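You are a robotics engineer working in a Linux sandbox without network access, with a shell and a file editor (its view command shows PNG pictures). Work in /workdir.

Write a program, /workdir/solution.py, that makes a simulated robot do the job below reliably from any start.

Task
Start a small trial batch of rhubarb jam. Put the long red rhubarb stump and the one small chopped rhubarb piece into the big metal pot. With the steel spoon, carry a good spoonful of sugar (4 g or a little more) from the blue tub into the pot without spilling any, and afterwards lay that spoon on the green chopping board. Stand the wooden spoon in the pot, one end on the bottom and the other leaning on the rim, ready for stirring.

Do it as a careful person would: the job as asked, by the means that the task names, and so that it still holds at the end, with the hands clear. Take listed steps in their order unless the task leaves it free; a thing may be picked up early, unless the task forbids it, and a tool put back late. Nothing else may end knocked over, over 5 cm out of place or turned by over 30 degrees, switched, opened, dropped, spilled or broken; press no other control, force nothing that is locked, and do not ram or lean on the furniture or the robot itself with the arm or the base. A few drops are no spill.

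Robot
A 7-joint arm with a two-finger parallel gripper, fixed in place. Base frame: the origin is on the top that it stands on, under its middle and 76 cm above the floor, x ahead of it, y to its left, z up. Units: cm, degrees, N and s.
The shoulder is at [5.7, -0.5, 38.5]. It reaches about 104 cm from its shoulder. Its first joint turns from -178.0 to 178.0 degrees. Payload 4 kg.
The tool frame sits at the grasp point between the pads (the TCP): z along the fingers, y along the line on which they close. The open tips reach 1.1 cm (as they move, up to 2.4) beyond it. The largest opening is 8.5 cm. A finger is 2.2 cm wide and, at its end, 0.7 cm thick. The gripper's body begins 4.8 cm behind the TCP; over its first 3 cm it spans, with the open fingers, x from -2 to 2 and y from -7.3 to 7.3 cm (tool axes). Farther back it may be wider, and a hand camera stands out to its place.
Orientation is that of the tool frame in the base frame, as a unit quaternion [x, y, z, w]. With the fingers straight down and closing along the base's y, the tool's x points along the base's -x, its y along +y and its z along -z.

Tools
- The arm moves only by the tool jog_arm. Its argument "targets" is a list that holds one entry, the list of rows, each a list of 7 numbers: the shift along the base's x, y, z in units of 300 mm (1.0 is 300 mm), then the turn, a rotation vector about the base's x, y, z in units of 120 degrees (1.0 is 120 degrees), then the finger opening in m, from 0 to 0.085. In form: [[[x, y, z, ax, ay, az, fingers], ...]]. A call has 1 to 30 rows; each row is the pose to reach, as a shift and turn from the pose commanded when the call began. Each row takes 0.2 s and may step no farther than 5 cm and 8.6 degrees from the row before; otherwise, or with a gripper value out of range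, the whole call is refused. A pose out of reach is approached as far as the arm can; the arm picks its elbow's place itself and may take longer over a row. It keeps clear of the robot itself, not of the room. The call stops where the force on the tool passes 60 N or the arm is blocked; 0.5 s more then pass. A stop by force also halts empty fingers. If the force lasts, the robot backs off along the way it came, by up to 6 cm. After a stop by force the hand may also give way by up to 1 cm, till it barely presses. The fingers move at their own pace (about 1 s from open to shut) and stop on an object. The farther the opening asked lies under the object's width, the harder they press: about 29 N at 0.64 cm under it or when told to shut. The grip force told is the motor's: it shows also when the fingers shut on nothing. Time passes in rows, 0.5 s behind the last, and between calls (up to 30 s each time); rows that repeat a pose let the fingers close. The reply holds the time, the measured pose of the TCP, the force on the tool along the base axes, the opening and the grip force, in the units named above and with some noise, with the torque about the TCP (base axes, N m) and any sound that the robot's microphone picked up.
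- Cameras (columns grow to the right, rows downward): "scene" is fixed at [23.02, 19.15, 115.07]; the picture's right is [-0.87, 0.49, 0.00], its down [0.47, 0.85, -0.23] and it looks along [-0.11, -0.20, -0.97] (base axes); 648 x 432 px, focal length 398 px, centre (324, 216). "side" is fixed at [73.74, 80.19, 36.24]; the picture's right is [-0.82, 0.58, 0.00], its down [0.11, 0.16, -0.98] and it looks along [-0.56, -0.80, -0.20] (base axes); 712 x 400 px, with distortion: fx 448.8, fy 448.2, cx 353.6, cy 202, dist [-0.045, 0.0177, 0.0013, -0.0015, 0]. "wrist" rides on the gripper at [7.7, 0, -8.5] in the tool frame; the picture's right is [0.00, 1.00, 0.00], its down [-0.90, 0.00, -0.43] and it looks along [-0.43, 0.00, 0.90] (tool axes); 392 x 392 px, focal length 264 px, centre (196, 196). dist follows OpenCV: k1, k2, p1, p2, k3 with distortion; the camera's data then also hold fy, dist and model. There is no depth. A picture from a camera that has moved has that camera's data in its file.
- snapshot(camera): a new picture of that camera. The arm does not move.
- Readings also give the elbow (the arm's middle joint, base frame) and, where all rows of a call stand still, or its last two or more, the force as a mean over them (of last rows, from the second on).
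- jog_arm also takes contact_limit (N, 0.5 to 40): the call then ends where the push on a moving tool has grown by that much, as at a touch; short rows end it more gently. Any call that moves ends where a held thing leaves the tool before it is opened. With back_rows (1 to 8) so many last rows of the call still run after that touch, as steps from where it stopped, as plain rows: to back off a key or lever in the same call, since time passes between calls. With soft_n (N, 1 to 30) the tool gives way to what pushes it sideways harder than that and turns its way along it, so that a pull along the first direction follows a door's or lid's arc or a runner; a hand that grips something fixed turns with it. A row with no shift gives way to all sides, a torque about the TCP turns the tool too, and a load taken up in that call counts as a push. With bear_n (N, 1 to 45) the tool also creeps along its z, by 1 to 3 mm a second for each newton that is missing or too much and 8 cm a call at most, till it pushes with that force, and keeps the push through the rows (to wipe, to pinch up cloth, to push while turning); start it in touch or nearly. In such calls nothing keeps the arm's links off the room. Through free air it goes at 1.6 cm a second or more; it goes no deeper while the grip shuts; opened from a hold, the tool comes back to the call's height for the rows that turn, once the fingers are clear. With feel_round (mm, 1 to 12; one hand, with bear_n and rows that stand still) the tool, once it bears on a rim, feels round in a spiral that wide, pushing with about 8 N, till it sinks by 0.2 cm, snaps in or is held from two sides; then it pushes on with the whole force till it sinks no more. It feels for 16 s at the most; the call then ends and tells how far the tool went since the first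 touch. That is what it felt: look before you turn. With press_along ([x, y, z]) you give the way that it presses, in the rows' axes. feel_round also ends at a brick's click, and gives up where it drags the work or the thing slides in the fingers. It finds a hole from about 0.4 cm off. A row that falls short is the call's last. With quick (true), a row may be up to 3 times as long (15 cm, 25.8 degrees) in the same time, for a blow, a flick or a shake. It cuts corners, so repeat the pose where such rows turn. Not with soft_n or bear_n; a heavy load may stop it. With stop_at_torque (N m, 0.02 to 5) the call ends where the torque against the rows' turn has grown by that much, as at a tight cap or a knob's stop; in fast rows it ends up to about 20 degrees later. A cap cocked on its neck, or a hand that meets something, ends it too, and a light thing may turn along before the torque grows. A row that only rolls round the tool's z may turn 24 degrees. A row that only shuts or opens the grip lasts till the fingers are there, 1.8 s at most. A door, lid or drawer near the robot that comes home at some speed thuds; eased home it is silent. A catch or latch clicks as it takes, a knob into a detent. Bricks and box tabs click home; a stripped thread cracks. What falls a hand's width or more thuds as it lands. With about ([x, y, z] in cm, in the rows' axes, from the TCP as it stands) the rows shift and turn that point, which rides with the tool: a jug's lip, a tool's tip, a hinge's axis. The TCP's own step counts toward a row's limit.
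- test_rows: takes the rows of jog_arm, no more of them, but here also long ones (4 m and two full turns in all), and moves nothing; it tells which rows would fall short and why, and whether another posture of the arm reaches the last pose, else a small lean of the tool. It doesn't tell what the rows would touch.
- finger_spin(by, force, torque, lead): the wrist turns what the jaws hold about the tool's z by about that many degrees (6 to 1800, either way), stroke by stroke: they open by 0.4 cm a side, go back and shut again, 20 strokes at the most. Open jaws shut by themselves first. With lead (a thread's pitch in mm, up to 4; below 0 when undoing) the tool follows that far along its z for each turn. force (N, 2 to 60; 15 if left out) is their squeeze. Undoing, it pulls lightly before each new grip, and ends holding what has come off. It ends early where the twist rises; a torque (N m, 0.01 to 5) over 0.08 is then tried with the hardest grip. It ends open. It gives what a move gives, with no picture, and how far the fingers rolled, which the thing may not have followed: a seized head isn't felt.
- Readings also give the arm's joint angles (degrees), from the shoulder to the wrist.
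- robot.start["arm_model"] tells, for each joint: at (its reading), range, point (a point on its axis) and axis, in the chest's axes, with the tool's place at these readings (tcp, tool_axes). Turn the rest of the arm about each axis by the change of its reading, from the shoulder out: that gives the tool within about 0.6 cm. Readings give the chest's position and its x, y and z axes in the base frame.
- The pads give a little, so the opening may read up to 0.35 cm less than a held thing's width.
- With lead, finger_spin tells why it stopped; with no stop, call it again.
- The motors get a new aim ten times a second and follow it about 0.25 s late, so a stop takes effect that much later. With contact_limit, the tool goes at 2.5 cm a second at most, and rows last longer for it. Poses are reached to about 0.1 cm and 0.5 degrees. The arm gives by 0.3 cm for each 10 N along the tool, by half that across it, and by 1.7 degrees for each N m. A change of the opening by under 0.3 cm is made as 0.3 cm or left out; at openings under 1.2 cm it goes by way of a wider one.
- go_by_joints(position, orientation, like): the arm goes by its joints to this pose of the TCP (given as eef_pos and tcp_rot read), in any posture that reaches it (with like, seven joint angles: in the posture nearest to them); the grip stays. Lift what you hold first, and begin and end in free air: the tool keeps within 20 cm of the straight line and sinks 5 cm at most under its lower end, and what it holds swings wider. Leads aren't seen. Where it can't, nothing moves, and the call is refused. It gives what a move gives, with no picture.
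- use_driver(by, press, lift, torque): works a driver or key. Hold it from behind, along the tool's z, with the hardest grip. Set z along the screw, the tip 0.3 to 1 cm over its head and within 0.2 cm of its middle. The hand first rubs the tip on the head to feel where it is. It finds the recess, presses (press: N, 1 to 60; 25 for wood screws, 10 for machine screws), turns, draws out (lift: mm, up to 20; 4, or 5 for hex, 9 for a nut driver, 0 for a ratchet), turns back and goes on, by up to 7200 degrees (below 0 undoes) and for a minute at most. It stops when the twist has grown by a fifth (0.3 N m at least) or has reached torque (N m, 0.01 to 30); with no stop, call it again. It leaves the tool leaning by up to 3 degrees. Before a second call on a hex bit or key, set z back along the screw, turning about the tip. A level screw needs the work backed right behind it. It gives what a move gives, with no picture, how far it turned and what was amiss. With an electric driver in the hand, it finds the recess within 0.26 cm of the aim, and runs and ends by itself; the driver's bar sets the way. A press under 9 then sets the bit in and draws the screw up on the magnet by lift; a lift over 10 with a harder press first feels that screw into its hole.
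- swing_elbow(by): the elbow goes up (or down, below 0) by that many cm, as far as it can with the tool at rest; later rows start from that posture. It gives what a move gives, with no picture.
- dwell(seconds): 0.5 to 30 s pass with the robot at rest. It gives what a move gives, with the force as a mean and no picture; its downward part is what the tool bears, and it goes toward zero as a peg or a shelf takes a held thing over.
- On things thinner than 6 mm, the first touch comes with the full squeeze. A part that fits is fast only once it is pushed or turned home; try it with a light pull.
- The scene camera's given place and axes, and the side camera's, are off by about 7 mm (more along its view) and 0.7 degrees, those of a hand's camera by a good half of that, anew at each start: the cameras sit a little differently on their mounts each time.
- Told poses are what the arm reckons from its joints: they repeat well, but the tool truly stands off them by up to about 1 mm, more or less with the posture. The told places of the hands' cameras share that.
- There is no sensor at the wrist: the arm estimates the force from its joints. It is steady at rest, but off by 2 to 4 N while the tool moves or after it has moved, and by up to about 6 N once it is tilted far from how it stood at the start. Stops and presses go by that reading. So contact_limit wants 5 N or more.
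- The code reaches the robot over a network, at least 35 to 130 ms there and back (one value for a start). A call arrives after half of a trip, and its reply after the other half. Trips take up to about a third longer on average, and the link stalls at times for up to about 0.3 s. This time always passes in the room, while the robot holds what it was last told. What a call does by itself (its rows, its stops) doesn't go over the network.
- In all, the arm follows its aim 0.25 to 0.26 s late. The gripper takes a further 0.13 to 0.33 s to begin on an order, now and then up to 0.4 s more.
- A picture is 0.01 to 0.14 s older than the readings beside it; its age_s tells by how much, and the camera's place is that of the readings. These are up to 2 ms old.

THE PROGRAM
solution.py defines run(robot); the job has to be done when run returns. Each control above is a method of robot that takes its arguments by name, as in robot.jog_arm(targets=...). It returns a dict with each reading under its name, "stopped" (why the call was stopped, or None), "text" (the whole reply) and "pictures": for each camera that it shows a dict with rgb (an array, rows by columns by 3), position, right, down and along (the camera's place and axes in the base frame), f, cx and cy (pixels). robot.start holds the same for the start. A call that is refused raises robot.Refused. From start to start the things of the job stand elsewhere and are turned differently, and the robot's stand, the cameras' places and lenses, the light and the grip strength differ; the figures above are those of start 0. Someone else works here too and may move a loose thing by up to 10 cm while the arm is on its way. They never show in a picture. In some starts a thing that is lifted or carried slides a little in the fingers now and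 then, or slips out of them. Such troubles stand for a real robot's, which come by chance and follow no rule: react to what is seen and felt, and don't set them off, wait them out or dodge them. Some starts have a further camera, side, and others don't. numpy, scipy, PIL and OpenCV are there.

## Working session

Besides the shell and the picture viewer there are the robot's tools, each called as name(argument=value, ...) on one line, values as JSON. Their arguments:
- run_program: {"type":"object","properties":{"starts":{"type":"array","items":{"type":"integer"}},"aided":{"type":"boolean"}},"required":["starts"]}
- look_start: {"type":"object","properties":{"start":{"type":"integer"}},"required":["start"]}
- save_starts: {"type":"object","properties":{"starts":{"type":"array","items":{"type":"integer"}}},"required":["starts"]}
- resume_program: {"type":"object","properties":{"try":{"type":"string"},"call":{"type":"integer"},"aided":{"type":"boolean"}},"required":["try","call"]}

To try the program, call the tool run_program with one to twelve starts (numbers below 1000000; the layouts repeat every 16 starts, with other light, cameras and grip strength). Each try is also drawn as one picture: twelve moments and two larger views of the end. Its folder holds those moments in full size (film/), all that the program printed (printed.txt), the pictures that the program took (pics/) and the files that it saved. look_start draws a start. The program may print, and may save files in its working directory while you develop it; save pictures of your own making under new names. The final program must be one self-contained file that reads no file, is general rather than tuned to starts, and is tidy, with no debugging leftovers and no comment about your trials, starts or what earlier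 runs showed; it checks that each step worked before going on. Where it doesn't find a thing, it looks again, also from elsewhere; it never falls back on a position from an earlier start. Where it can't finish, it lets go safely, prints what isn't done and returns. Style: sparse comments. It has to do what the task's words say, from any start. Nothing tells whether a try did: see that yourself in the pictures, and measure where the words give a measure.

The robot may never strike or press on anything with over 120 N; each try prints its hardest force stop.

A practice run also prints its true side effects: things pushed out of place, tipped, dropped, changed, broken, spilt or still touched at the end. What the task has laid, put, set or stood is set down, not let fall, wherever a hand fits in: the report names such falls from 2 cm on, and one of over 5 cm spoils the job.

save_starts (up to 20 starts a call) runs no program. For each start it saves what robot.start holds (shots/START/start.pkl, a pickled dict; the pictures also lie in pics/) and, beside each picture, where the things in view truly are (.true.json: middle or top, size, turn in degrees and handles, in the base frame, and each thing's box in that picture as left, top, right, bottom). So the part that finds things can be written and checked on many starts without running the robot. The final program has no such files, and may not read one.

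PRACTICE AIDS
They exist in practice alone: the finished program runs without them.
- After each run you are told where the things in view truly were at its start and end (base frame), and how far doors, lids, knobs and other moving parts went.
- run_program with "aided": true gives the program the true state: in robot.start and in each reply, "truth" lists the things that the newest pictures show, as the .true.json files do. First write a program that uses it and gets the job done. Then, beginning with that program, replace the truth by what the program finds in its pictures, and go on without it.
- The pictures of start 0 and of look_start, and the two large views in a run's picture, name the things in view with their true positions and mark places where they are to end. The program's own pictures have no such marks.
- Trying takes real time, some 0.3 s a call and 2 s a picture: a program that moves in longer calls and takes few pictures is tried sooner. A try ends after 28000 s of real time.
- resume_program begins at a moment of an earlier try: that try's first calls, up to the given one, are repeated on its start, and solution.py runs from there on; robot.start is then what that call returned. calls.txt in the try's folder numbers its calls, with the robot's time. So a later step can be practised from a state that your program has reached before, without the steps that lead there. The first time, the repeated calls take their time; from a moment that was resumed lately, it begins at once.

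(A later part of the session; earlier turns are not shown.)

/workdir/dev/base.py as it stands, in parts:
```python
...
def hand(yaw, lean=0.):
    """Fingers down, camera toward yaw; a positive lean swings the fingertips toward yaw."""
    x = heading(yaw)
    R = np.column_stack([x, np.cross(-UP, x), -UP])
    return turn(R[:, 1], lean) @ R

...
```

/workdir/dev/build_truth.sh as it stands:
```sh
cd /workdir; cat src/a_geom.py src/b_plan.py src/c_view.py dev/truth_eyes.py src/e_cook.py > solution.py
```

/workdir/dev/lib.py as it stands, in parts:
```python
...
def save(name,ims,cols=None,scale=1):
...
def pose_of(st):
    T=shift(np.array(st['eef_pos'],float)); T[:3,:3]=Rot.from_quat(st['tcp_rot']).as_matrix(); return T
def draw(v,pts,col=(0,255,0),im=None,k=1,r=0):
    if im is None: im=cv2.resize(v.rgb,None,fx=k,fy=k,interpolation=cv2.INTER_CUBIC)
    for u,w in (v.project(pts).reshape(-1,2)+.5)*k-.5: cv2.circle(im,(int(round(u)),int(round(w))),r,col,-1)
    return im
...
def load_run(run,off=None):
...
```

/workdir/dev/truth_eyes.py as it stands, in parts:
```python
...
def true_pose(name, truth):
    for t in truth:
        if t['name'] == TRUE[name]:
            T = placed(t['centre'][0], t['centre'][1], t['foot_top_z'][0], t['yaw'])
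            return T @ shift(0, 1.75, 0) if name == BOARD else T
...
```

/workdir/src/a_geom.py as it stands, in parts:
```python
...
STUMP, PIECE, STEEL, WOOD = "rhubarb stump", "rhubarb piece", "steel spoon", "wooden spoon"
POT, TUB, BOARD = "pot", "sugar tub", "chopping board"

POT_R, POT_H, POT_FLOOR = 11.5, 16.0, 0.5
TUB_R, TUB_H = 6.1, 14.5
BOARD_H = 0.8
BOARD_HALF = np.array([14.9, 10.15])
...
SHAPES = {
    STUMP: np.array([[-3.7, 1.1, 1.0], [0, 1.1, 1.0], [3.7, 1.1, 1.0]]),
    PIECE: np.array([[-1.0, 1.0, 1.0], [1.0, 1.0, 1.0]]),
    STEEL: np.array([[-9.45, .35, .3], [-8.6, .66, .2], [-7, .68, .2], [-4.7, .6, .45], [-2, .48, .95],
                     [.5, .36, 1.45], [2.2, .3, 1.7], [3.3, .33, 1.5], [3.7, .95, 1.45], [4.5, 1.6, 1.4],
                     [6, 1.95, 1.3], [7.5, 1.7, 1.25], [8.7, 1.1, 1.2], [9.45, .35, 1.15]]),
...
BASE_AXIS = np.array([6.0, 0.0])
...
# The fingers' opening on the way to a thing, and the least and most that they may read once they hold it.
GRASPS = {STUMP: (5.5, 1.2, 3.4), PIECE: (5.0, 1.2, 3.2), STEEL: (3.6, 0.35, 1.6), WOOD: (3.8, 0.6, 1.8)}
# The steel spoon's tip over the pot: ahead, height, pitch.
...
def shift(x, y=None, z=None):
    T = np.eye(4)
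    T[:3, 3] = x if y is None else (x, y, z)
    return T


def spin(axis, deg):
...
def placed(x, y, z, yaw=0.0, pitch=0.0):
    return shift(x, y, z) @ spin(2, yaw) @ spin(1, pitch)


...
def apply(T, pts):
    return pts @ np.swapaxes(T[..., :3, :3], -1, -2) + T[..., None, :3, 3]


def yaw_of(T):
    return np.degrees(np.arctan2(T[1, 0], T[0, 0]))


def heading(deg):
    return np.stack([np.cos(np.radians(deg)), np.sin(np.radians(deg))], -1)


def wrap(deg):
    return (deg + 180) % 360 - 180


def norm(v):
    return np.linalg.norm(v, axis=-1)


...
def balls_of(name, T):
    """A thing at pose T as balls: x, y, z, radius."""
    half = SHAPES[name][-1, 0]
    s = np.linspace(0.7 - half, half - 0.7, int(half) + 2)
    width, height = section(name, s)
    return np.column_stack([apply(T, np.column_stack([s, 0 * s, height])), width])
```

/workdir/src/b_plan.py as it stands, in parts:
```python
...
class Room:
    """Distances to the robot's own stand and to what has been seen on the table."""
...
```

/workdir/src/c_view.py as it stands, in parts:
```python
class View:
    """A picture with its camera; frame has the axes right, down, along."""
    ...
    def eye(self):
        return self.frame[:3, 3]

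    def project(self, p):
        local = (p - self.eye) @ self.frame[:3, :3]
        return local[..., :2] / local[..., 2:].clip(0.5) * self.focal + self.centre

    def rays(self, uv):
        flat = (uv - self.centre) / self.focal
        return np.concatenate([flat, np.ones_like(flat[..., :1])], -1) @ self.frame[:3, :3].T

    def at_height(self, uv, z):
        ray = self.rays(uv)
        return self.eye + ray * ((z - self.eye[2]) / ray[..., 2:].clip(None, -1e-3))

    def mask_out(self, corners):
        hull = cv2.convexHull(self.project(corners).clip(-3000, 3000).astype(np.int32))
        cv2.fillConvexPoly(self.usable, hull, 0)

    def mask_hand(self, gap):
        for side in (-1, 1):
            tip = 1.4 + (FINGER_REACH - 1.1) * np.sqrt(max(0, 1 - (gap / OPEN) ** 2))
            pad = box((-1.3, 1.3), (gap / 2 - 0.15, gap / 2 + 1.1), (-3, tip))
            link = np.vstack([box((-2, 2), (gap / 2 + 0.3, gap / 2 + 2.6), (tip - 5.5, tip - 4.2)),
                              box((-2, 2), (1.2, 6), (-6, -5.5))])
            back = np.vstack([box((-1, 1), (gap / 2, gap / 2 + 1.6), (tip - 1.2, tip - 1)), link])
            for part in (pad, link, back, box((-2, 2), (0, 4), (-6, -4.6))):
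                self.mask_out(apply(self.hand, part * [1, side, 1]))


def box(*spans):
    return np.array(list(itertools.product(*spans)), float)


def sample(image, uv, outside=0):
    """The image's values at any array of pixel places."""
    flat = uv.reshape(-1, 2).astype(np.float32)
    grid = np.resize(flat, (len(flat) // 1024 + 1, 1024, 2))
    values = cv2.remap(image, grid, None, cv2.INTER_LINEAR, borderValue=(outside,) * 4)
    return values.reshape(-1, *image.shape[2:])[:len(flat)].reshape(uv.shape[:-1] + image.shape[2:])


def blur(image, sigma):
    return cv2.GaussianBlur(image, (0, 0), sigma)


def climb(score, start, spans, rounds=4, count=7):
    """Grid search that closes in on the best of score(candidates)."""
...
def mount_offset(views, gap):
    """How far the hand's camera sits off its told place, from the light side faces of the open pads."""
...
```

View /workdir/pics/a.png

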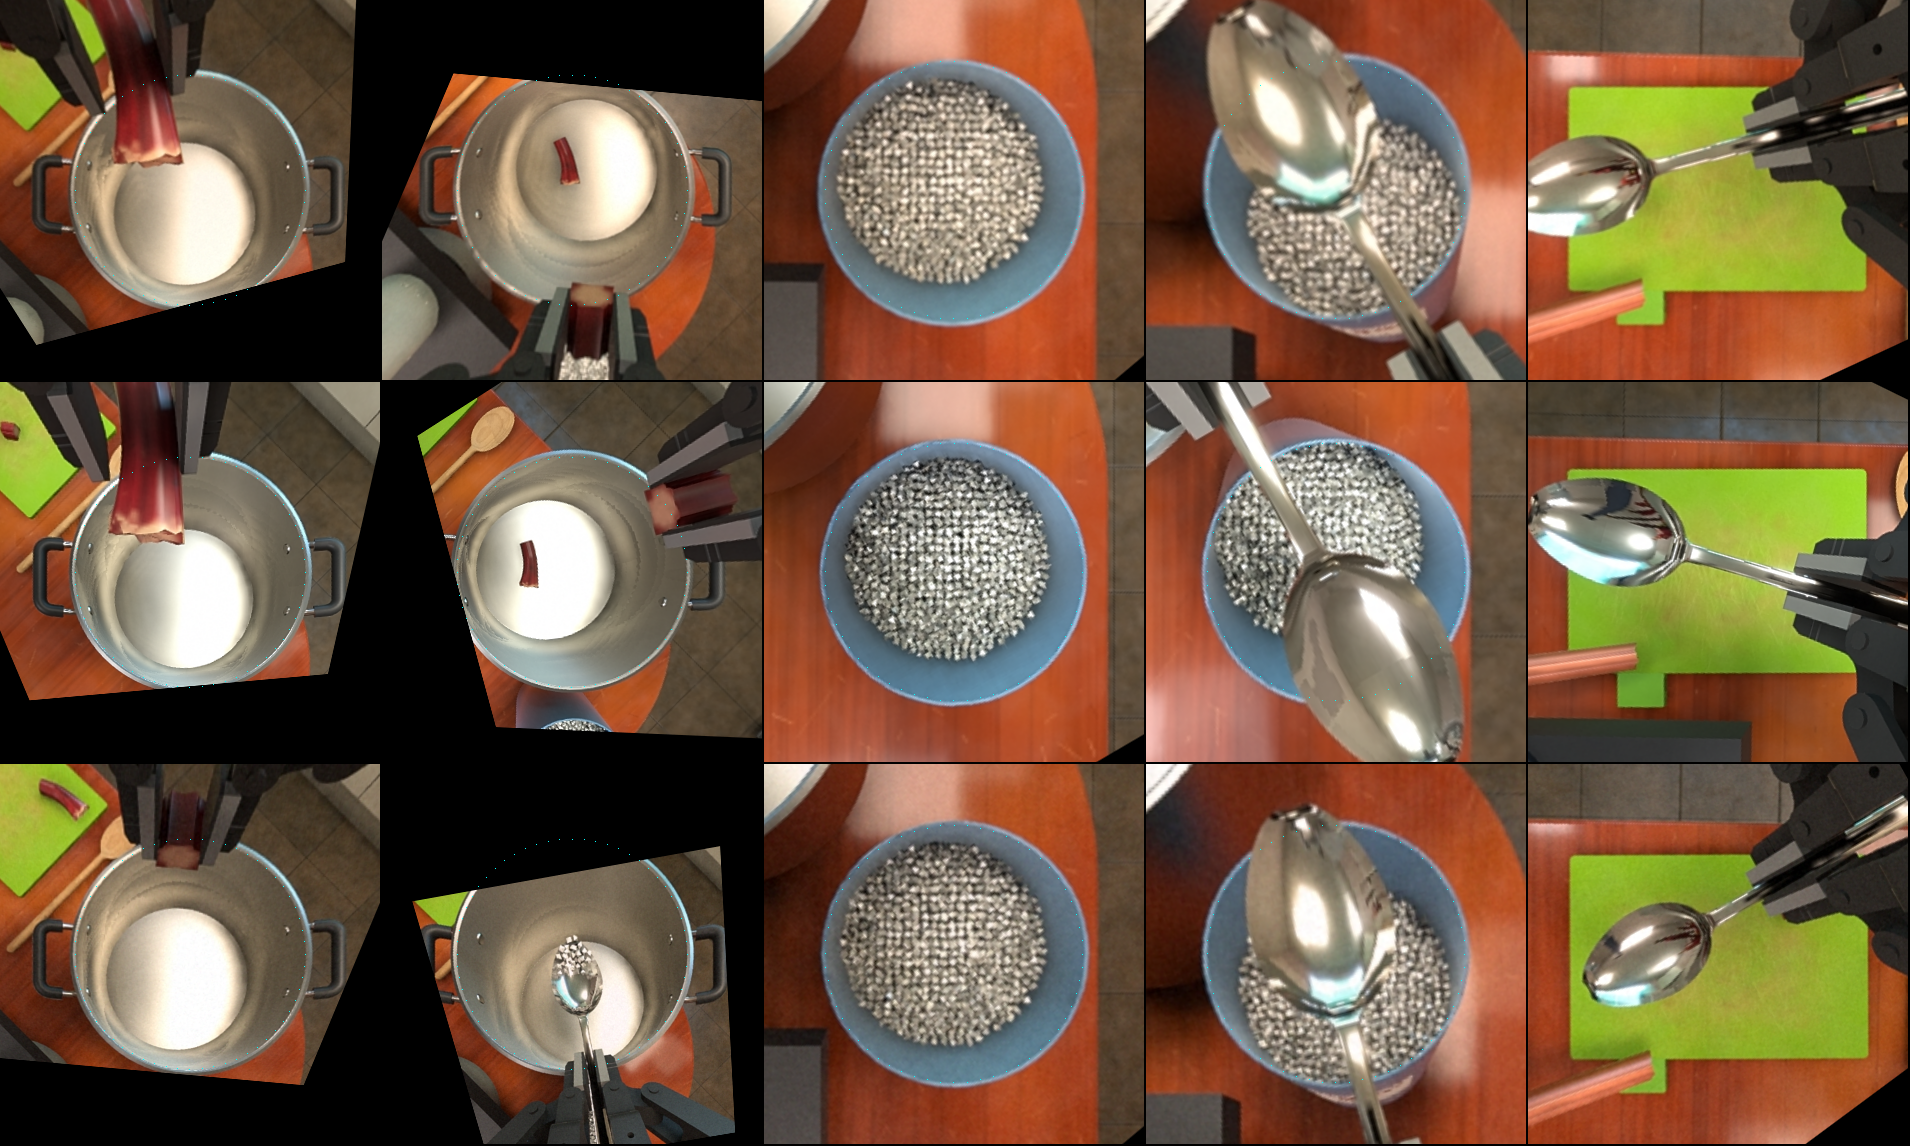

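```bash
cd /workdir && python - <<'E'
s=open('src/a_geom.py').read()
s=s.replace('''POT_R, POT_H, POT_FLOOR = 11.5, 16.0, 0.5
TUB_R, TUB_H = 6.1, 14.5
''','''POT_R, POT_LIP, POT_H, POT_FLOOR = 11.5, 12.05, 16.0, 0.5
TUB_R, TUB_LIP, TUB_H = 6.1, 6.33, 14.5
''')
s=s.replace('''    STUMP: np.array([[-3.7, 1.1, 1.0], [0, 1.1, 1.0], [3.7, 1.1, 1.0]]),
    PIECE: np.array([[-1.0, 1.0, 1.0], [1.0, 1.0, 1.0]]),''','''    STUMP: np.array([[-3.75, 1.35, 1.0], [0, 1.1, 1.0], [3.75, 0.95, 1.0]]),
    PIECE: np.array([[-1.05, 0.95, 1.0], [1.05, 0.95, 1.0]]),''')
s=s.replace("GRASPS = {STUMP: (5.5, 1.2, 3.4)","GRASPS = {STUMP: (5.5, 1.2, 3.8)")
open('src/a_geom.py','w').write(s)
s=open('src/c_view.py').read()
s=s.replace('''    def mask_out(self, corners):
        hull = cv2.convexHull(self.project(corners).clip(-3000, 3000).astype(np.int32))
        cv2.fillConvexPoly(self.usable, hull, 0)
''','''    def covered_by(self, corners):
        """The pixels behind the convex body with these corners."""
        mask = np.zeros(self.usable.shape, np.uint8)
        corners = corners[(corners - self.eye) @ self.frame[:3, 2] > 0.5]
        if len(corners):
            cv2.fillConvexPoly(mask, cv2.convexHull(self.project(corners).astype(np.int32)), 1)
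        return mask > 0
''')
s=s.replace('''                self.mask_out(apply(self.hand, part * [1, side, 1]))
''','''                self.usable[self.covered_by(apply(self.hand, part * [1, side, 1]))] = 0
''')
s=s.replace('''    def at_height(self, uv, z):
        ray = self.rays(uv)
        return self.eye + ray * ((z - self.eye[2]) / ray[..., 2:].clip(None, -1e-3))

''','')
open('src/c_view.py','w').write(s)
E
cat > src/d_eyes.py <<'E'


def ring(radius, z):
    return np.column_stack([radius * heading(np.arange(0, 360, 6)), np.full(60, z)])


def outline(corners, count):
    """Points spread along a counter-clockwise polygon, and the inward direction at each."""
    corners = np.vstack([corners, corners[:1]])
    length = np.cumsum([0, *norm(np.diff(corners, axis=0))])
    marks = (np.arange(count) + 0.5) * length[-1] / count
    points, ahead = (np.column_stack([np.interp(marks + d, length, c) for c in corners.T]) for d in (0, 0.02))
    inward = np.cross([0, 0, 1], ahead - points)
    return points, inward / norm(inward)[:, None]


def both_sides(shape):
    return np.vstack([shape * [1, -1, 1], shape[::-1]])


OUTLINES = {name: outline(both_sides(shape), 40 + 4 * int(shape[-1, 0])) for name, shape in SHAPES.items()}
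OUTLINES[POT] = outline(ring(POT_LIP, POT_H), 90)
OUTLINES[TUB] = outline(ring(TUB_LIP, TUB_H), 70)
OUTLINES[BOARD] = outline(both_sides(box((-1, 1), (1,), (1,)) * [*BOARD_HALF, BOARD_H]), 100)

# Colours as the logarithms of red and of blue over green, and how far they may stray.
COLOURS = {STUMP: (0.62, 0, 0.45, 0.32), PIECE: (0.58, -0.03, 0.45, 0.35), STEEL: (0.02, 0, 0.4, 0.4),
           WOOD: (0.22, -0.38, 0.3, 0.3), POT: (0, -0.03, 0.35, 0.35), TUB: (-0.3, 0.25, 0.3, 0.3),
           BOARD: (-0.26, -1.15, 0.4, 0.55)}
LEAST_FIT = 0.3


def tints(rgb):
    return cv2.transform(np.log(rgb + 8), np.array([[1, -1, 0], [0, -1, 1], [0, 0.6, 0]]))


def likeness(name, tint):
    red, blue, red_spread, blue_spread = COLOURS[name]
    return np.exp(-((tint[..., 0] - red) / red_spread) ** 2 - ((tint[..., 1] - blue) / blue_spread) ** 2)


def mean_of_seen(values):
    """The mean along the first axis without the gaps, and where there is one."""
    count = np.isfinite(values).sum(0)
    return np.nansum(values, 0) / count.clip(1), count > 0


class Matcher:
    """Scores poses by how much of a thing's outline shows as an edge with the thing's colour inside."""

    def __init__(self, name, sights, place, tolerance):
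        self.name, self.sights = name, []
        self.points, self.inward = OUTLINES[name]
        for view, image in sights:
            pixel = norm(place - view.eye) / view.focal[0]
            step = max(tolerance, 1.3 * pixel)
            if np.isfinite(sample(image, view.project(place + 1.5 * self.points), np.nan)).any():
                soft = blur(np.nan_to_num(image), 0.4 * step / pixel)
                soft[ndimage.maximum_filter(np.isnan(image[..., 0]), int(step / pixel) + 2)] = np.nan
                self.sights.append((view, soft, step))

    def __call__(self, poses):
        points, inward = apply(poses, self.points), self.inward @ poses[:, :3, :3].transpose(0, 2, 1)
        values = np.full((max(1, len(self.sights)), *points.shape[:2]), np.nan)
        for value, (view, image, step) in zip(values, self.sights):
            inner, outer = (sample(image, view.project(points + k * inward), np.nan) for k in (step, -step))
            unrest = np.nan_to_num(norm(outer - np.roll(outer, 1, 1)))
            edge = np.tanh(norm(inner - outer) / 0.4) - 0.5 * np.tanh(unrest / 0.4)
            value[:] = edge * likeness(self.name, inner)
        value, seen = mean_of_seen(values)
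        return value.sum(1) / np.sqrt(seen.sum(1).clip(1) * len(self.points))


def poses_of(x, y, z, yaw):
    T = np.tile(np.eye(4), (len(x), 1, 1))
    T[:, :2, 0], T[:, :2, 1], T[:, :3, 3] = heading(yaw), heading(yaw + 90), np.column_stack([x, y, z])
    return T


class Eyes:
    def __init__(self, robot, arm, room):
        self.robot, self.arm, self.room = robot, arm, room
        self.things = room.things
        self.mount = apply(np.linalg.inv(arm.pose), np.array([robot.start["pictures"]["wrist"]["position"]], float))
        self.offset, self.cast = np.zeros((2, 3), np.float32)

    def shoot(self):
        view = View(self.robot.snapshot(camera="wrist")["pictures"]["wrist"], self.arm.pose)
        self.adjust(view)
        return view

    def adjust(self, view):
        view.frame[:3, 3] += view.hand[:3, :3] @ self.offset
        view.mask_hand(self.arm.gap)

    def calibrate(self, views):
        self.offset, _ = mount_offset(views, self.arm.gap)
        for view in views:
            self.adjust(view)
        self.cast[:2] = np.median(np.vstack([tints(v.rgb)[v.usable == 0] for v in views]), 0)[:2]

    def sight(self, view, name):
        """The view with its tints, blank where the robot or something tall is in the way."""
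        hidden = (view.usable == 0) | view.covered_by(box((-9.8, 11.7), (-13.3, 21.9), (6.7, 10.1)))
        if self.arm.held and self.arm.held != name:
            balls = balls_of(self.arm.held, view.hand @ self.arm.in_hand)
            for pair in zip(balls, balls[1:]):
                hidden |= view.covered_by(np.vstack([b[:3] + ring(b[3] + 0.7, z) for b in pair for z in (-0.7, 0.7)]))
        if name not in (POT, TUB) and self.arm.held != name:
            if TUB in self.things:
                hidden |= view.covered_by(apply(self.things[TUB], np.vstack([ring(5, 0), ring(TUB_LIP, TUB_H)])))
            if POT in self.things:
                foot, lip = (apply(self.things[POT], ring(POT_LIP + 0.3, z)) for z in (0, POT_H))
                floor, mouth = (view.covered_by(apply(self.things[POT], ring(POT_R, z))) for z in (0, POT_H))
                hidden |= view.covered_by(np.vstack([foot, lip])) & ~(floor & mouth)
        image = tints(view.rgb) - self.cast
        image[hidden] = np.nan
        return view, image

    def support(self, name, xy):
        z = np.zeros(xy.shape[:-1])
        if name in SHAPES and BOARD in self.things:
            board = self.things[BOARD]
            z[(abs((xy - board[:2, 3]) @ board[:2, :2]) < BOARD_HALF).all(-1)] = BOARD_H
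        if name in SHAPES and POT in self.things:
            z[norm(xy - self.things[POT][:2, 3]) < POT_R] = POT_FLOOR
        return z

    def candidates(self, name, sights, centre, reach, count=10):
        """Places and turns where the thing's colour shows in about its shape, on a map made of the views."""
        points, inward = OUTLINES[name]
        size = norm(points[:, :2]).max()
        cell = 0.4 if size > 5 else 0.3
        half, n = int(size / cell) + 1, int((reach + size) / cell)
        xy = centre + cell * np.moveaxis(np.mgrid[-n:n + 1, -n:n + 1], 0, -1)
        grid = np.dstack([xy, self.support(name, xy) + points[:, 2].mean()])
        like, seen = mean_of_seen([sample(blur(likeness(name, image), 0.8), view.project(grid), np.nan)
                                   for view, image in sights])
        slopes = np.nan_to_num(np.gradient(np.where(seen, like, np.nan))).astype(np.float32)
        best, turn = np.zeros((2, *like.shape))
        for yaw in [0] if name in (POT, TUB) else np.arange(0, 360, min(15, 55 / size)):
            R = spin(2, yaw)[:2, :2]
            kernels = np.zeros((2 * half + 1, 2 * half + 1, 2), np.float32)
            np.add.at(kernels, tuple(np.round(R @ points[:, :2].T / cell).astype(int) + half), inward[:, :2] @ R.T)
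            response = sum(cv2.filter2D(slopes[k], -1, kernels[..., k], borderType=cv2.BORDER_CONSTANT) for k in (0, 1))
            turn[response > best], best = yaw, np.maximum(best, response)
        peaks = (best == ndimage.maximum_filter(best, 7)) & (best > 0.3 * best.max()) & (norm(xy - centre) < reach)
        return np.column_stack([xy[peaks], turn[peaks]])[np.argsort(-best[peaks])[:count]]

    def fit(self, name, sights, start, near, tolerance, span):
        """The best pose around a start, and its score; what the pictures leave open stays as in near."""
        size = norm(OUTLINES[name][0][:, :2]).max()
        matcher = Matcher(name, sights, np.append(start[:2], 0), tolerance)

        def score(c):
            value = matcher(poses_of(c[:, 0], c[:, 1], self.support(name, c[:, :2]), c[:, 2]))
            if near is None:
                return value
            off = norm(c[:, :2] - near[:2, 3]) + abs(wrap(c[:, 2] - yaw_of(near))) * size / 60
            return value + 0.04 * np.exp(-off / 2)

        return climb(score, start, [span, span, 0 if name in (POT, TUB) else min(25, 60 * span / size)], 3, (7, 5, 5))

    def locate(self, name, views, near, reach):
        sights = [self.sight(view, name) for view in views]
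        starts = [*self.candidates(name, sights, BASE_AXIS if near is None else near[:2, 3], reach)]
        if near is not None:
            starts.append(np.array([*near[:2, 3], yaw_of(near)]))
        if not starts:
            return None, 0
        rough = sorted((self.fit(name, sights, start, near, 0.35, 0.8) for start in starts), key=lambda f: -f[1])
        fine = [self.fit(name, sights, start, near, 0.3 if name == STUMP else 0.17, 0.3) for start, _ in rough[:2]]
        (x, y, yaw), value = max(fine, key=lambda f: f[1])
        return placed(x, y, self.support(name, np.array([[x, y]]))[0], yaw), value
E
cat > dev/t22.py <<'E'
exec(open('dev/lib.py').read())
class FakeArm: pass
def eyes_for(d):
    arm=FakeArm(); arm.pose=pose_of(d['start']); arm.gap=8.53; arm.held=None
    rob=FakeArm(); rob.start=d['start']
    e=Eyes(rob,arm,Room()); e.cast[:2]=np.median(np.vstack([tints(v.rgb)[v.usable == 0] for v in d['survey']]), 0)[:2]
    return e
def err(name,T,G):
    if T is None or G is None: return 'none'
    E=np.linalg.inv(G)@T; p={PIECE:90,BOARD:180,POT:180}.get(name,360)
    return f'dx {E[0,3]:5.2f} dy {E[1,3]:5.2f} dz {E[2,3]:5.2f} yaw {(yaw_of(E)+p/2)%p-p/2:6.1f}' if name not in (TUB,) else f'dx {T[0,3]-G[0,3]:5.2f} dy {T[1,3]-G[1,3]:5.2f}'
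if __name__=='__main__':
  for run in sys.argv[1:]:
    d=load_run(run); e=eyes_for(d); truth=sum([v.e['truth'] for v in d['survey'][::-1]],[])
    print('==',run)
    for name in (POT,TUB,BOARD,WOOD,STEEL,STUMP,PIECE):
        t=time.time(); T,val=e.locate(name,d['survey'],None,85); e.things[name]=T
        print(f'survey {name:15} {val:.2f}',err(name,T,true_pose(name,truth)),f'{time.time()-t:.1f}s')
    for k,v in enumerate(d['views']):
        for u in v.e['use']:
            if u[0]=='find' and u[2] is not None:
                e.arm.held,e.arm.in_hand=v.e['held'],v.e['in_hand']; name=u[1]
                t=time.time(); T,val=e.locate(name,[v],u[2]@placed(.5,-.4,0,2),u[3])
                print(f'{k:6} {name:15} {val:.2f}',err(name,T,true_pose(name,v.e['truth'])),f'{time.time()-t:.1f}s')
E
export OMP_NUM_THREADS=1; (python dev/t22.py 015_start1 015_start12 > /tmp/a.txt 2>&1 & python dev/t22.py 015_start4 014_start12 > /tmp/b.txt 2>&1; wait); cat /tmp/a.txt /tmp/b.txt
```

```text
== 015_start1
survey pot             0.73 dx  0.09 dy  0.00 dz  0.00 yaw   45.0 0.4s
survey sugar tub       0.51 dx -0.10 dy  0.07 0.3s
survey chopping board  0.72 dx  0.04 dy  0.28 dz  0.00 yaw   -0.2 5.7s
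survey wooden spoon    0.69 dx  0.19 dy  0.00 dz  0.00 yaw   -0.3 3.7s
survey steel spoon     0.56 dx  0.23 dy  0.05 dz  0.00 yaw   -1.7 3.2s
survey rhubarb stump   0.34 dx  0.42 dy  0.57 dz  0.00 yaw  175.7 2.0s
survey rhubarb piece   0.59 dx 11.51 dy  2.60 dz  0.00 yaw  -36.5 1.2s
    21 rhubarb stump   0.55 dx -0.13 dy  0.21 dz  0.00 yaw  178.5 0.2s
    22 rhubarb stump   0.57 dx -0.37 dy  0.23 dz  0.00 yaw  179.6 0.2s
    24 pot             0.55 dx -0.10 dy -0.15 dz  0.00 yaw    2.0 0.0s
    25 rhubarb stump   0.70 dx -0.19 dy  0.01 dz  0.00 yaw -179.4 0.1s
    26 rhubarb piece   0.67 dx -0.02 dy -0.11 dz  0.00 yaw   -1.2 0.0s
    27 rhubarb piece   0.71 dx -0.10 dy -0.10 dz  0.00 yaw    0.0 0.0s
    29 pot             0.60 dx  0.20 dy  0.14 dz  0.00 yaw    2.0 0.0s
    30 rhubarb piece   0.90 dx  0.15 dy -0.19 dz  0.00 yaw    0.6 0.1s
    32 sugar tub       0.83 dx -0.10 dy  0.20 0.0s
    34 steel spoon     0.58 dx  0.04 dy -0.17 dz  0.00 yaw   -0.7 0.2s
    35 steel spoon     0.72 dx  0.04 dy -0.17 dz  0.00 yaw   -0.5 0.2s
    37 steel spoon     0.73 dx  0.11 dy -0.26 dz  0.00 yaw    0.4 0.2s
    38 steel spoon     0.75 dx  0.16 dy -0.20 dz  0.00 yaw    0.5 0.2s
    40 sugar tub       0.54 dx  0.13 dy -0.03 0.0s
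    43 pot             0.04 dx  0.50 dy -0.40 dz  0.00 yaw    2.0 0.0s
    45 chopping board  0.53 dx -0.04 dy  0.17 dz  0.00 yaw   -0.0 0.6s
== 015_start12
survey pot             0.72 dx -0.08 dy  0.17 dz  0.00 yaw   45.0 0.4s
survey sugar tub       0.53 dx  0.09 dy  0.27 0.4s
survey chopping board  0.72 dx  0.02 dy -0.21 dz  0.00 yaw    0.3 5.9s
survey wooden spoon    0.69 dx -0.06 dy  0.07 dz  0.00 yaw    0.2 3.6s
survey steel spoon     0.69 dx  0.26 dy  0.08 dz  0.00 yaw    0.8 3.5s
survey rhubarb stump   0.35 dx  0.28 dy  0.14 dz  0.00 yaw  176.8 2.0s
survey rhubarb piece   0.60 dx 11.18 dy  2.26 dz  0.00 yaw  -37.0 1.3s
    21 rhubarb piece   0.71 dx -0.16 dy -0.06 dz  0.00 yaw    0.0 0.1s
    22 rhubarb piece   0.74 dx -0.20 dy -0.06 dz  0.00 yaw   -1.0 0.0s
    24 pot             0.62 dx  0.11 dy -0.04 dz  0.00 yaw    2.0 0.0s
    25 rhubarb piece   0.82 dx  0.06 dy  0.05 dz  0.00 yaw   -1.1 0.0s
    27 sugar tub       0.84 dx  0.04 dy  0.01 0.0s
    29 steel spoon     0.73 dx  0.17 dy  0.07 dz  0.00 yaw    0.6 0.2s
    30 steel spoon     0.79 dx  0.19 dy  0.06 dz  0.00 yaw    0.5 0.2s
    32 sugar tub       0.55 dx -0.03 dy  0.03 0.0s
    35 pot             0.04 dx  0.50 dy -0.40 dz  0.00 yaw    2.0 0.0s
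    37 chopping board  0.57 dx  0.07 dy -0.23 dz  0.00 yaw    0.2 0.5s
== 015_start4
survey pot             0.66 dx  0.38 dy  0.18 dz  0.00 yaw  -45.0 0.4s
survey sugar tub       0.54 dx  0.20 dy  0.00 0.3s
survey chopping board  0.69 dx  0.11 dy  0.35 dz  0.00 yaw    0.1 5.5s
survey wooden spoon    0.68 dx  0.44 dy -0.06 dz  0.00 yaw   -0.1 4.3s
survey steel spoon     0.66 dx -0.01 dy -0.16 dz  0.00 yaw    0.0 3.4s
survey rhubarb stump   0.39 dx  0.33 dy  0.50 dz  0.00 yaw  178.1 1.7s
survey rhubarb piece   0.53 dx 11.58 dy  2.59 dz  0.00 yaw  -41.5 1.1s
    21 rhubarb stump   0.55 dx -0.12 dy  0.41 dz  0.00 yaw  179.4 0.2s
    22 rhubarb stump   0.55 dx -0.43 dy  0.38 dz  0.00 yaw -180.0 0.1s
    24 pot             0.57 dx -0.18 dy -0.19 dz  0.00 yaw    2.0 0.0s
    25 rhubarb stump   0.70 dx -0.10 dy  0.16 dz  0.00 yaw -179.4 0.1s
    26 rhubarb piece   0.72 dx  0.07 dy  0.03 dz  0.00 yaw   -0.9 0.0s
    27 rhubarb piece   0.75 dx -0.11 dy  0.02 dz  0.00 yaw    1.3 0.1s
    29 pot             0.59 dx -0.09 dy  0.15 dz  0.00 yaw    2.0 0.0s
    30 rhubarb piece   0.62 dx  0.21 dy -0.13 dz  0.00 yaw   -0.3 0.1s
    32 sugar tub       0.88 dx -0.04 dy -0.03 0.0s
    34 steel spoon     0.75 dx  0.43 dy -0.16 dz  0.00 yaw    0.1 0.2s
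    35 steel spoon     0.76 dx  0.25 dy -0.18 dz  0.00 yaw   -0.2 0.2s
    37 sugar tub       0.59 dx -0.07 dy  0.07 0.0s
    40 pot             0.04 dx  0.50 dy -0.40 dz  0.00 yaw    2.0 0.0s
    42 chopping board  0.49 dx -0.07 dy  0.14 dz  0.00 yaw    0.3 0.6s
    43 steel spoon     0.69 dx  0.28 dy -0.22 dz  0.00 yaw    0.2 0.2s
    44 wooden spoon    0.75 dx  0.07 dy  0.11 dz  0.00 yaw   -0.2 0.4s
    45 wooden spoon    0.67 dx  0.26 dy  0.10 dz  0.00 yaw    0.0 0.4s
    47 pot             0.04 dx  0.50 dy -0.40 dz  0.00 yaw    2.0 0.0s
== 014_start12
survey pot             0.71 dx  0.07 dy  0.02 dz  0.00 yaw   45.0 0.3s
survey sugar tub       0.54 dx  0.09 dy  0.17 0.2s
survey chopping board  0.72 dx  0.17 dy -0.17 dz  0.00 yaw    0.5 4.9s
survey wooden spoon    0.69 dx -0.06 dy  0.00 dz  0.00 yaw    0.0 3.0s
survey steel spoon     0.70 dx  0.21 dy  0.09 dz  0.00 yaw    0.5 2.6s
survey rhubarb stump   0.38 dx  0.41 dy  0.14 dz  0.00 yaw  176.7 1.5s
survey rhubarb piece   0.59 dx 11.26 dy  2.25 dz  0.00 yaw  -36.5 0.9s
    12 rhubarb piece   0.53 dx -0.06 dy -0.04 dz  0.00 yaw    0.3 0.1s
    13 rhubarb piece   0.66 dx -0.09 dy -0.03 dz  0.00 yaw    0.0 0.1s
    16 sugar tub       0.72 dx -0.07 dy -0.10 0.0s
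    18 steel spoon     0.63 dx  0.18 dy  0.06 dz  0.00 yaw    0.3 0.2s
    19 steel spoon     0.67 dx  0.11 dy  0.04 dz  0.00 yaw    0.5 0.2s
    20 steel spoon     0.73 dx  0.14 dy  0.02 dz  0.10 yaw   -0.0 0.3s
    21 steel spoon     0.72 dx  0.06 dy  0.06 dz  0.10 yaw    0.1 0.2s
    22 steel spoon     0.77 dx  0.12 dy  0.04 dz  0.10 yaw   -0.1 0.2s
    25 chopping board  0.50 dx  0.21 dy -0.17 dz  0.00 yaw    0.2 0.6s
```

```bash
cd /workdir && cat > dev/t23.py <<'E'
exec(open('dev/lib.py').read())
ims=[]
for run in ('015_start1','015_start4'):
    d=load_run(run); name=STUMP; L,W,res=5,3,.02
    vs=[v for v in d['views'] if any(u[0]=='find' and u[1]==name and u[2] is not None for u in v.e['use'])][:3]
    for v in vs:
        T=true_pose(name,v.e['truth'])
        x,y=np.meshgrid(np.arange(-L,L,res),np.arange(W,-W,-res))
        im=sample(v.rgb,v.project(apply(T,np.dstack([x,y,0*x+1]).reshape(-1,3)).reshape(*x.shape,3)))
        im[::50,::4]=255; im[::4,::50]=255
        for px,py,_ in OUTLINES[name][0]: cv2.circle(im,(int((px+L)/res),int((W-py)/res)),2,(0,255,255),-1)
        ims.append(im)
save('a',ims,3)
E
python dev/t23.py
```

```text
(no output)
```

View /workdir/pics/a.png

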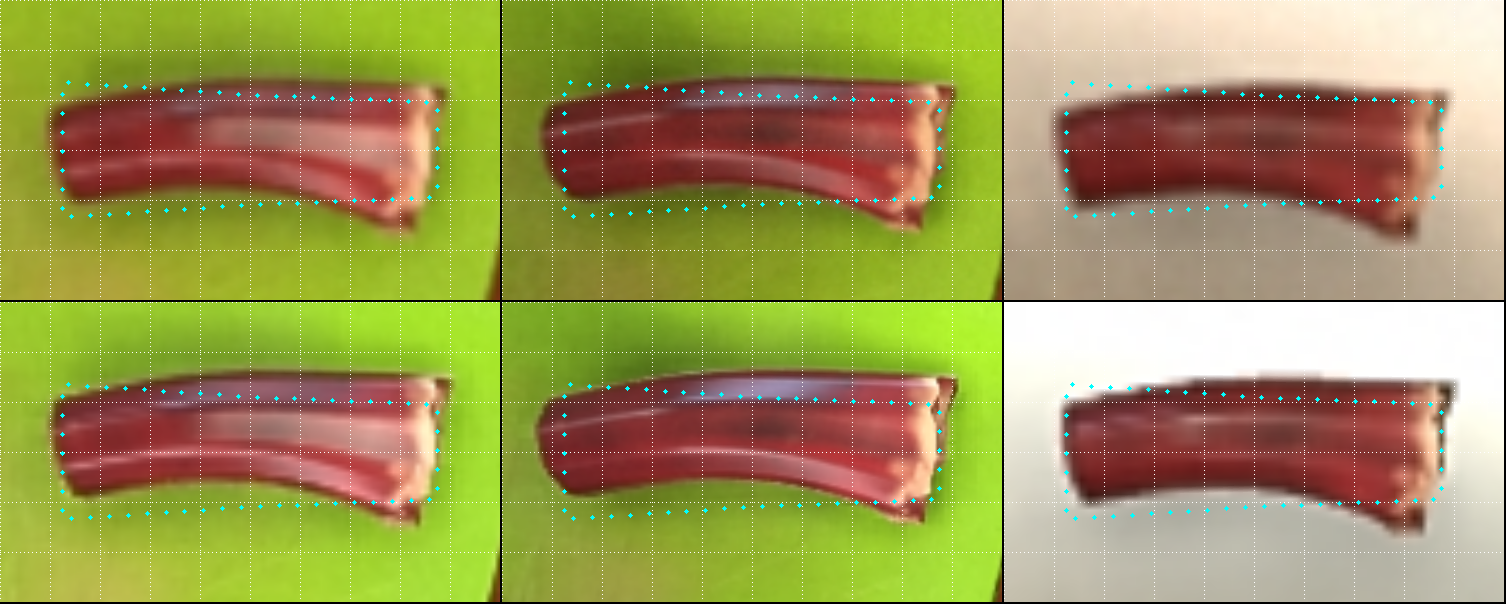

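```bash
cd /workdir && python - <<'E'
s=open('src/a_geom.py').read()
s=s.replace('''[[-3.75, 1.35, 1.0], [0, 1.1, 1.0], [3.75, 0.95, 1.0]]''','''[[-3.8, 1.1, 1.0], [0, 1.1, 1.0], [3.8, 1.5, 1.0]]''')
open('src/a_geom.py','w').write(s)
s=open('src/d_eyes.py').read()
s=s.replace('''OUTLINES[POT] =''','''OUTLINES[STUMP] = outline(np.array([[-3.7, -1.3, 1], [-1.5, -1.1, 1], [0, -1.05, 1], [1.5, -1.25, 1], [3.3, -1.85, 1],
                                    [3.7, 0.95, 1], [0, 1.1, 1], [-2, 0.9, 1], [-3.9, 0.55, 1]]), 50)
OUTLINES[POT] =''')
s=s.replace('''            if np.isfinite(sample(image, view.project(place + 1.5 * self.points), np.nan)).any():
''','''            if np.isfinite(sample(image, view.project(apply(place, self.points)), np.nan)).any():
''').replace("pixel = norm(place - view.eye)","pixel = norm(apply(place, self.points).mean(0) - view.eye)")
s=s.replace("matcher = Matcher(name, sights, np.append(start[:2], 0), tolerance)","matcher = Matcher(name, sights, placed(*start[:2], 0, start[2]), tolerance)")
a=s.index('    def sight('); b=s.index('    def support(')
s=s[:a]+'''    def sight(self, view, name):
        """The view with its tints, blank where the robot or another thing is in the way."""
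        hidden = (view.usable == 0) | view.covered_by(box((-9.8, 11.7), (-13.3, 21.9), (6.7, 10.1)))
        others = {self.arm.held: view.hand @ self.arm.in_hand} if self.arm.held else {}
        if name in SHAPES:
            others.update(self.things)
        for other, T in others.items():
            if other in SHAPES and other != name:
                balls = balls_of(other, T)
                for pair in zip(balls, balls[1:]):
                    hidden |= view.covered_by(np.vstack([b[:3] + ring(b[3] + 0.6, z) for b in pair for z in (-.6, .6)]))
            elif other == TUB:
                hidden |= view.covered_by(apply(T, np.vstack([ring(5, 0), ring(TUB_LIP, TUB_H)])))
            elif other == POT:
                floor, mouth = (view.covered_by(apply(T, ring(POT_R, z))) for z in (0, POT_H))
                body = apply(T, np.vstack([ring(POT_LIP, 0), ring(POT_LIP, POT_H)]))
                hidden |= view.covered_by(body) & ~(floor & mouth)
        if name in (STUMP, PIECE) and self.room.clutter:
            cells = self.room.clutter.data
            depth = (cells - view.eye) @ view.frame[:3, 2]
            specks = np.zeros_like(view.usable)
            for (u, v), d in zip(view.project(cells[depth > 5]), depth[depth > 5]):
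                cv2.circle(specks, (int(u), int(v)), int(view.focal[0] / d) + 1, 1, -1)
            hidden |= specks > 0
        image = tints(view.rgb) - self.cast
        image[hidden] = np.nan
        return view, image

'''+s[b:]
s=s.replace("0.3 if name == STUMP else 0.17","0.25 if name == STUMP else 0.17")
open('src/d_eyes.py','w').write(s)
E
cat > dev/t22.py <<'E'
exec(open('dev/lib.py').read())
import copy
class FakeArm: pass
def eyes_for(d):
    arm=FakeArm(); arm.pose=pose_of(d['start']); arm.gap=8.53; arm.held=None
    rob=FakeArm(); rob.start=d['start']
    e=Eyes(rob,arm,Room()); e.cast[:2]=np.median(np.vstack([tints(v.rgb)[v.usable == 0] for v in d['survey']]), 0)[:2]
    return e
def err(name,T,G):
    if T is None or G is None: return 'none'
    if name==STUMP: G=G@shift(0,.35,0)
    E=np.linalg.inv(G)@T; p={PIECE:90,BOARD:180,POT:180}.get(name,360)
    return f'dx {E[0,3]:5.2f} dy {E[1,3]:5.2f} dz {E[2,3]:5.2f} yaw {(yaw_of(E)+p/2)%p-p/2:6.1f}' if name not in (TUB,) else f'dx {T[0,3]-G[0,3]:5.2f} dy {T[1,3]-G[1,3]:5.2f}'
def without(views,name,G):
    out=[]
    for v in views:
        w=copy.copy(v); P=OUTLINES[name][0]-1.0*OUTLINES[name][1]
        w.usable=v.usable*~v.covered_by(apply(G,np.vstack([P,P*[1,1,0]+[0,0,1]]))); out.append(w)
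    return out
if __name__=='__main__':
  for run in sys.argv[1:]:
    d=load_run(run); e=eyes_for(d); truth=sum([v.e['truth'] for v in d['survey'][::-1]],[])
    print('==',run)
    for name in (POT,TUB,BOARD,WOOD,STEEL,STUMP,PIECE):
        if name==BOARD and d.get('clutter') is not None: e.room.clutter=cKDTree(d['clutter'])
        t=time.time(); T,val=e.locate(name,d['survey'],None,85); t=time.time()-t; G=true_pose(name,truth)
        F,neg=e.locate(name,without(d['survey'],name,G),None,85); e.things[name]=T
        print(f'survey {name:15} {val:.2f} neg {neg:.2f}',err(name,T,G),f'{t:.1f}s',None if F is None else F[:2,3])
    for k,v in enumerate(d['views']):
        for u in v.e['use']:
            if u[0]=='find' and u[2] is not None:
                e.arm.held,e.arm.in_hand=v.e['held'],v.e['in_hand']; name=u[1]; e.things.pop(e.arm.held,None); G=true_pose(name,v.e['truth'])
                if G is None: continue
                t=time.time(); T,val=e.locate(name,[v],u[2]@placed(.5,-.4,0,2),u[3]); t=time.time()-t
                F,neg=e.locate(name,without([v],name,G),None,85); e.things[name]=T
                print(f'{k:6} {name:15} {val:.2f} neg {neg:.2f}',err(name,T,G),f'{t:.1f}s',None if F is None else F[:2,3])
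E
export OMP_NUM_THREADS=1; (python dev/t22.py 015_start1  > /tmp/a.txt 2>&1 & python dev/t22.py 015_start4 > /tmp/b.txt 2>&1; wait); cat /tmp/a.txt /tmp/b.txt
```

```text
== 015_start1
survey pot             0.69 neg 0.12 dx  0.12 dy -0.02 dz  0.00 yaw   45.0 0.4s [-28.7   55.72]
survey sugar tub       0.47 neg 0.08 dx -0.12 dy  0.06 0.3s [-25.54  59.43]
survey chopping board  0.72 neg 0.06 dx  0.03 dy  0.24 dz  0.00 yaw   -0.1 5.7s [31.91 33.61]
survey wooden spoon    0.68 neg 0.23 dx  0.19 dy  0.00 dz  0.00 yaw   -0.3 3.6s [ -3.35 -33.94]
survey steel spoon     0.55 neg 0.21 dx  0.16 dy  0.06 dz  0.00 yaw   -2.2 2.8s [48.6  -8.71]
survey rhubarb stump   0.39 neg 0.23 dx  0.32 dy  0.43 dz  0.00 yaw   -4.4 2.2s [-39.49  17.63]
survey rhubarb piece   0.36 neg 0.36 dx -34.64 dy -1.46 dz -0.80 yaw  -42.7 1.3s [11.14 61.84]
    21 rhubarb stump   0.67 neg 0.26 dx  0.01 dy -0.03 dz  0.00 yaw   -0.3 0.2s [45.94 43.25]
    22 rhubarb stump   0.67 neg 0.24 dx -0.25 dy -0.01 dz  0.00 yaw    2.0 0.1s [46.4  29.79]
    24 pot             0.53 neg 0.19 dx -0.09 dy -0.15 dz  0.00 yaw    2.0 0.0s [ 5.03 -2.73]
    25 rhubarb stump   0.79 neg 0.21 dx -0.09 dy -0.26 dz  0.00 yaw   -1.1 0.1s [19.4 12.7]
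    26 rhubarb piece   0.66 neg 0.26 dx -0.03 dy -0.10 dz  0.00 yaw   -1.2 0.1s [38.04 21.84]
    27 rhubarb piece   0.71 neg 0.11 dx -0.10 dy -0.10 dz  0.00 yaw    0.0 0.0s [23.3  26.34]
    29 pot             0.57 neg 0.16 dx  0.20 dy  0.14 dz  0.00 yaw    2.0 0.0s [14.83 15.  ]
    30 rhubarb piece   0.90 neg 0.38 dx  0.15 dy -0.19 dz  0.00 yaw    0.6 0.0s [8.66 9.08]
    32 sugar tub       0.79 neg 0.07 dx -0.10 dy  0.20 0.0s [28.54 -6.6 ]
    34 steel spoon     0.58 neg 0.07 dx  0.04 dy -0.17 dz  0.00 yaw   -0.7 0.2s [24.63 35.07]
    35 steel spoon     0.72 neg 0.19 dx  0.04 dy -0.17 dz  0.00 yaw   -0.5 0.2s [ 7.22 11.72]
    37 steel spoon     0.73 neg 0.22 dx  0.11 dy -0.26 dz  0.00 yaw    0.4 0.2s [13.98 60.67]
    38 steel spoon     0.75 neg 0.22 dx  0.16 dy -0.20 dz  0.00 yaw    0.5 0.2s [12.92 60.72]
    40 sugar tub       0.52 neg 0.09 dx  0.13 dy -0.03 0.0s [28.66 -1.58]
    43 pot             0.52 neg 0.18 dx  0.12 dy  0.16 dz  0.00 yaw    2.0 0.0s [ 6.17 -5.9 ]
    45 chopping board  0.53 neg 0.08 dx -0.04 dy  0.14 dz  0.00 yaw   -0.0 0.5s [31.09 32.88]
== 015_start4
survey pot             0.63 neg 0.29 dx  0.34 dy  0.16 dz  0.00 yaw  -45.0 0.4s [-12.93 -23.46]
survey sugar tub       0.50 neg 0.09 dx  0.20 dy -0.04 0.4s [-28.06   9.56]
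survey chopping board  0.69 neg 0.03 dx  0.08 dy  0.35 dz  0.00 yaw    0.1 5.6s [-63.71  35.96]
survey wooden spoon    0.68 neg 0.28 dx  0.44 dy -0.06 dz  0.00 yaw   -0.1 4.5s [ 78.94 -33.48]
survey steel spoon     0.66 neg 0.26 dx -0.01 dy -0.16 dz  0.00 yaw    0.0 3.3s [68.84 42.7 ]
survey rhubarb stump   0.47 neg 0.47 dx -60.09 dy -3.27 dz -0.80 yaw  -14.1 1.6s [-40.9   22.63]
survey rhubarb piece   0.53 neg 0.53 dx 11.58 dy  2.59 dz  0.00 yaw  -41.5 1.0s [18.7  40.97]
    21 rhubarb stump   0.50 neg 0.25 dx  0.06 dy  0.25 dz  0.00 yaw    1.4 0.2s [ 3.99 46.7 ]
    22 rhubarb stump   0.49 neg 0.24 dx -0.22 dy  0.31 dz  0.00 yaw    3.2 0.2s [14.28 46.59]
    24 pot             0.54 neg 0.12 dx  0.06 dy -0.05 dz  0.00 yaw    2.0 0.0s [71.6  44.17]
    25 rhubarb stump   0.77 neg 0.19 dx  0.01 dy -0.10 dz  0.00 yaw   -0.5 0.1s [37.27 18.03]
    26 rhubarb piece   0.72 neg 0.23 dx  0.07 dy  0.03 dz  0.00 yaw    0.0 0.0s [-6.49 45.29]
    27 rhubarb piece   0.74 neg 0.30 dx -0.10 dy  0.01 dz  0.00 yaw    1.6 0.1s [15.4 23.5]
    29 pot             0.58 neg 0.14 dx -0.19 dy  0.19 dz  0.00 yaw    2.0 0.0s [68.07 14.17]
    30 rhubarb piece   0.52 neg 0.33 dx  0.19 dy -0.09 dz  0.00 yaw   -2.6 0.0s [63.07 12.96]
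    32 sugar tub       0.87 neg 0.06 dx -0.07 dy -0.01 0.0s [53.5  30.24]
    34 steel spoon     0.75 neg 0.22 dx  0.43 dy -0.16 dz  0.00 yaw    0.1 0.2s [ 5.62 10.62]
    35 steel spoon     0.76 neg 0.21 dx  0.25 dy -0.18 dz  0.00 yaw   -0.2 0.2s [ 6.12 10.67]
    37 sugar tub       0.57 neg 0.08 dx -0.03 dy -0.00 0.0s [48.86 26.9 ]
    40 pot             0.52 neg 0.16 dx -0.24 dy -0.09 dz  0.00 yaw    2.0 0.0s [46.7  21.33]
    42 chopping board  0.50 neg 0.11 dx -0.07 dy  0.14 dz  0.00 yaw    0.4 0.6s [11.97 30.84]
    43 steel spoon     0.69 neg 0.30 dx  0.32 dy -0.21 dz  0.00 yaw    0.4 0.1s [-21.17  23.47]
    44 wooden spoon    0.75 neg 0.18 dx  0.07 dy  0.10 dz  0.00 yaw   -0.1 0.3s [30.2  47.57]
    45 wooden spoon    0.67 neg 0.05 dx  0.26 dy  0.10 dz  0.00 yaw    0.0 0.4s [20.03 31.7 ]
    47 pot             0.04 neg 0.07 dx  0.50 dy -0.40 dz  0.00 yaw    2.0 0.0s [28.03 55.33]
```

```bash
cd /workdir && cat > dev/t24.py <<'E'
__name__='x'
exec(open('dev/t22.py').read())
ims=[]
for run,ks in (('015_start1',((30,PIECE),(26,PIECE),(21,STUMP),(37,STEEL))),('015_start4',((27,PIECE),(30,PIECE),(43,STEEL),(21,STUMP)))):
    d=load_run(run); e=eyes_for(d); truth=sum([v.e['truth'] for v in d['survey'][::-1]],[])
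    for n in (POT,TUB,BOARD,WOOD): e.things[n]=true_pose(n,truth)
    e.room.clutter=cKDTree(d['clutter'])
    for k,name in ks:
        v=d['views'][k]; G=true_pose(name,v.e['truth'])
        if name==PIECE: e.things[STUMP]=true_pose(STUMP,v.e['truth']+d['views'][25].e['truth'])
        F,neg=e.locate(name,without([v],name,G),None,85)
        im=v.rgb.copy(); im[np.isnan(e.sight(v,name)[1][...,0])]*=.5
        draw(v,apply(F,OUTLINES[name][0]),(0,255,255),im); cv2.putText(im,f'{name} {neg:.2f}',(3,15),0,.5,(255,255,0)); ims.append(im)
save('a',ims,4,1.2)
E
python dev/t24.py
```

```text
(no output)
```

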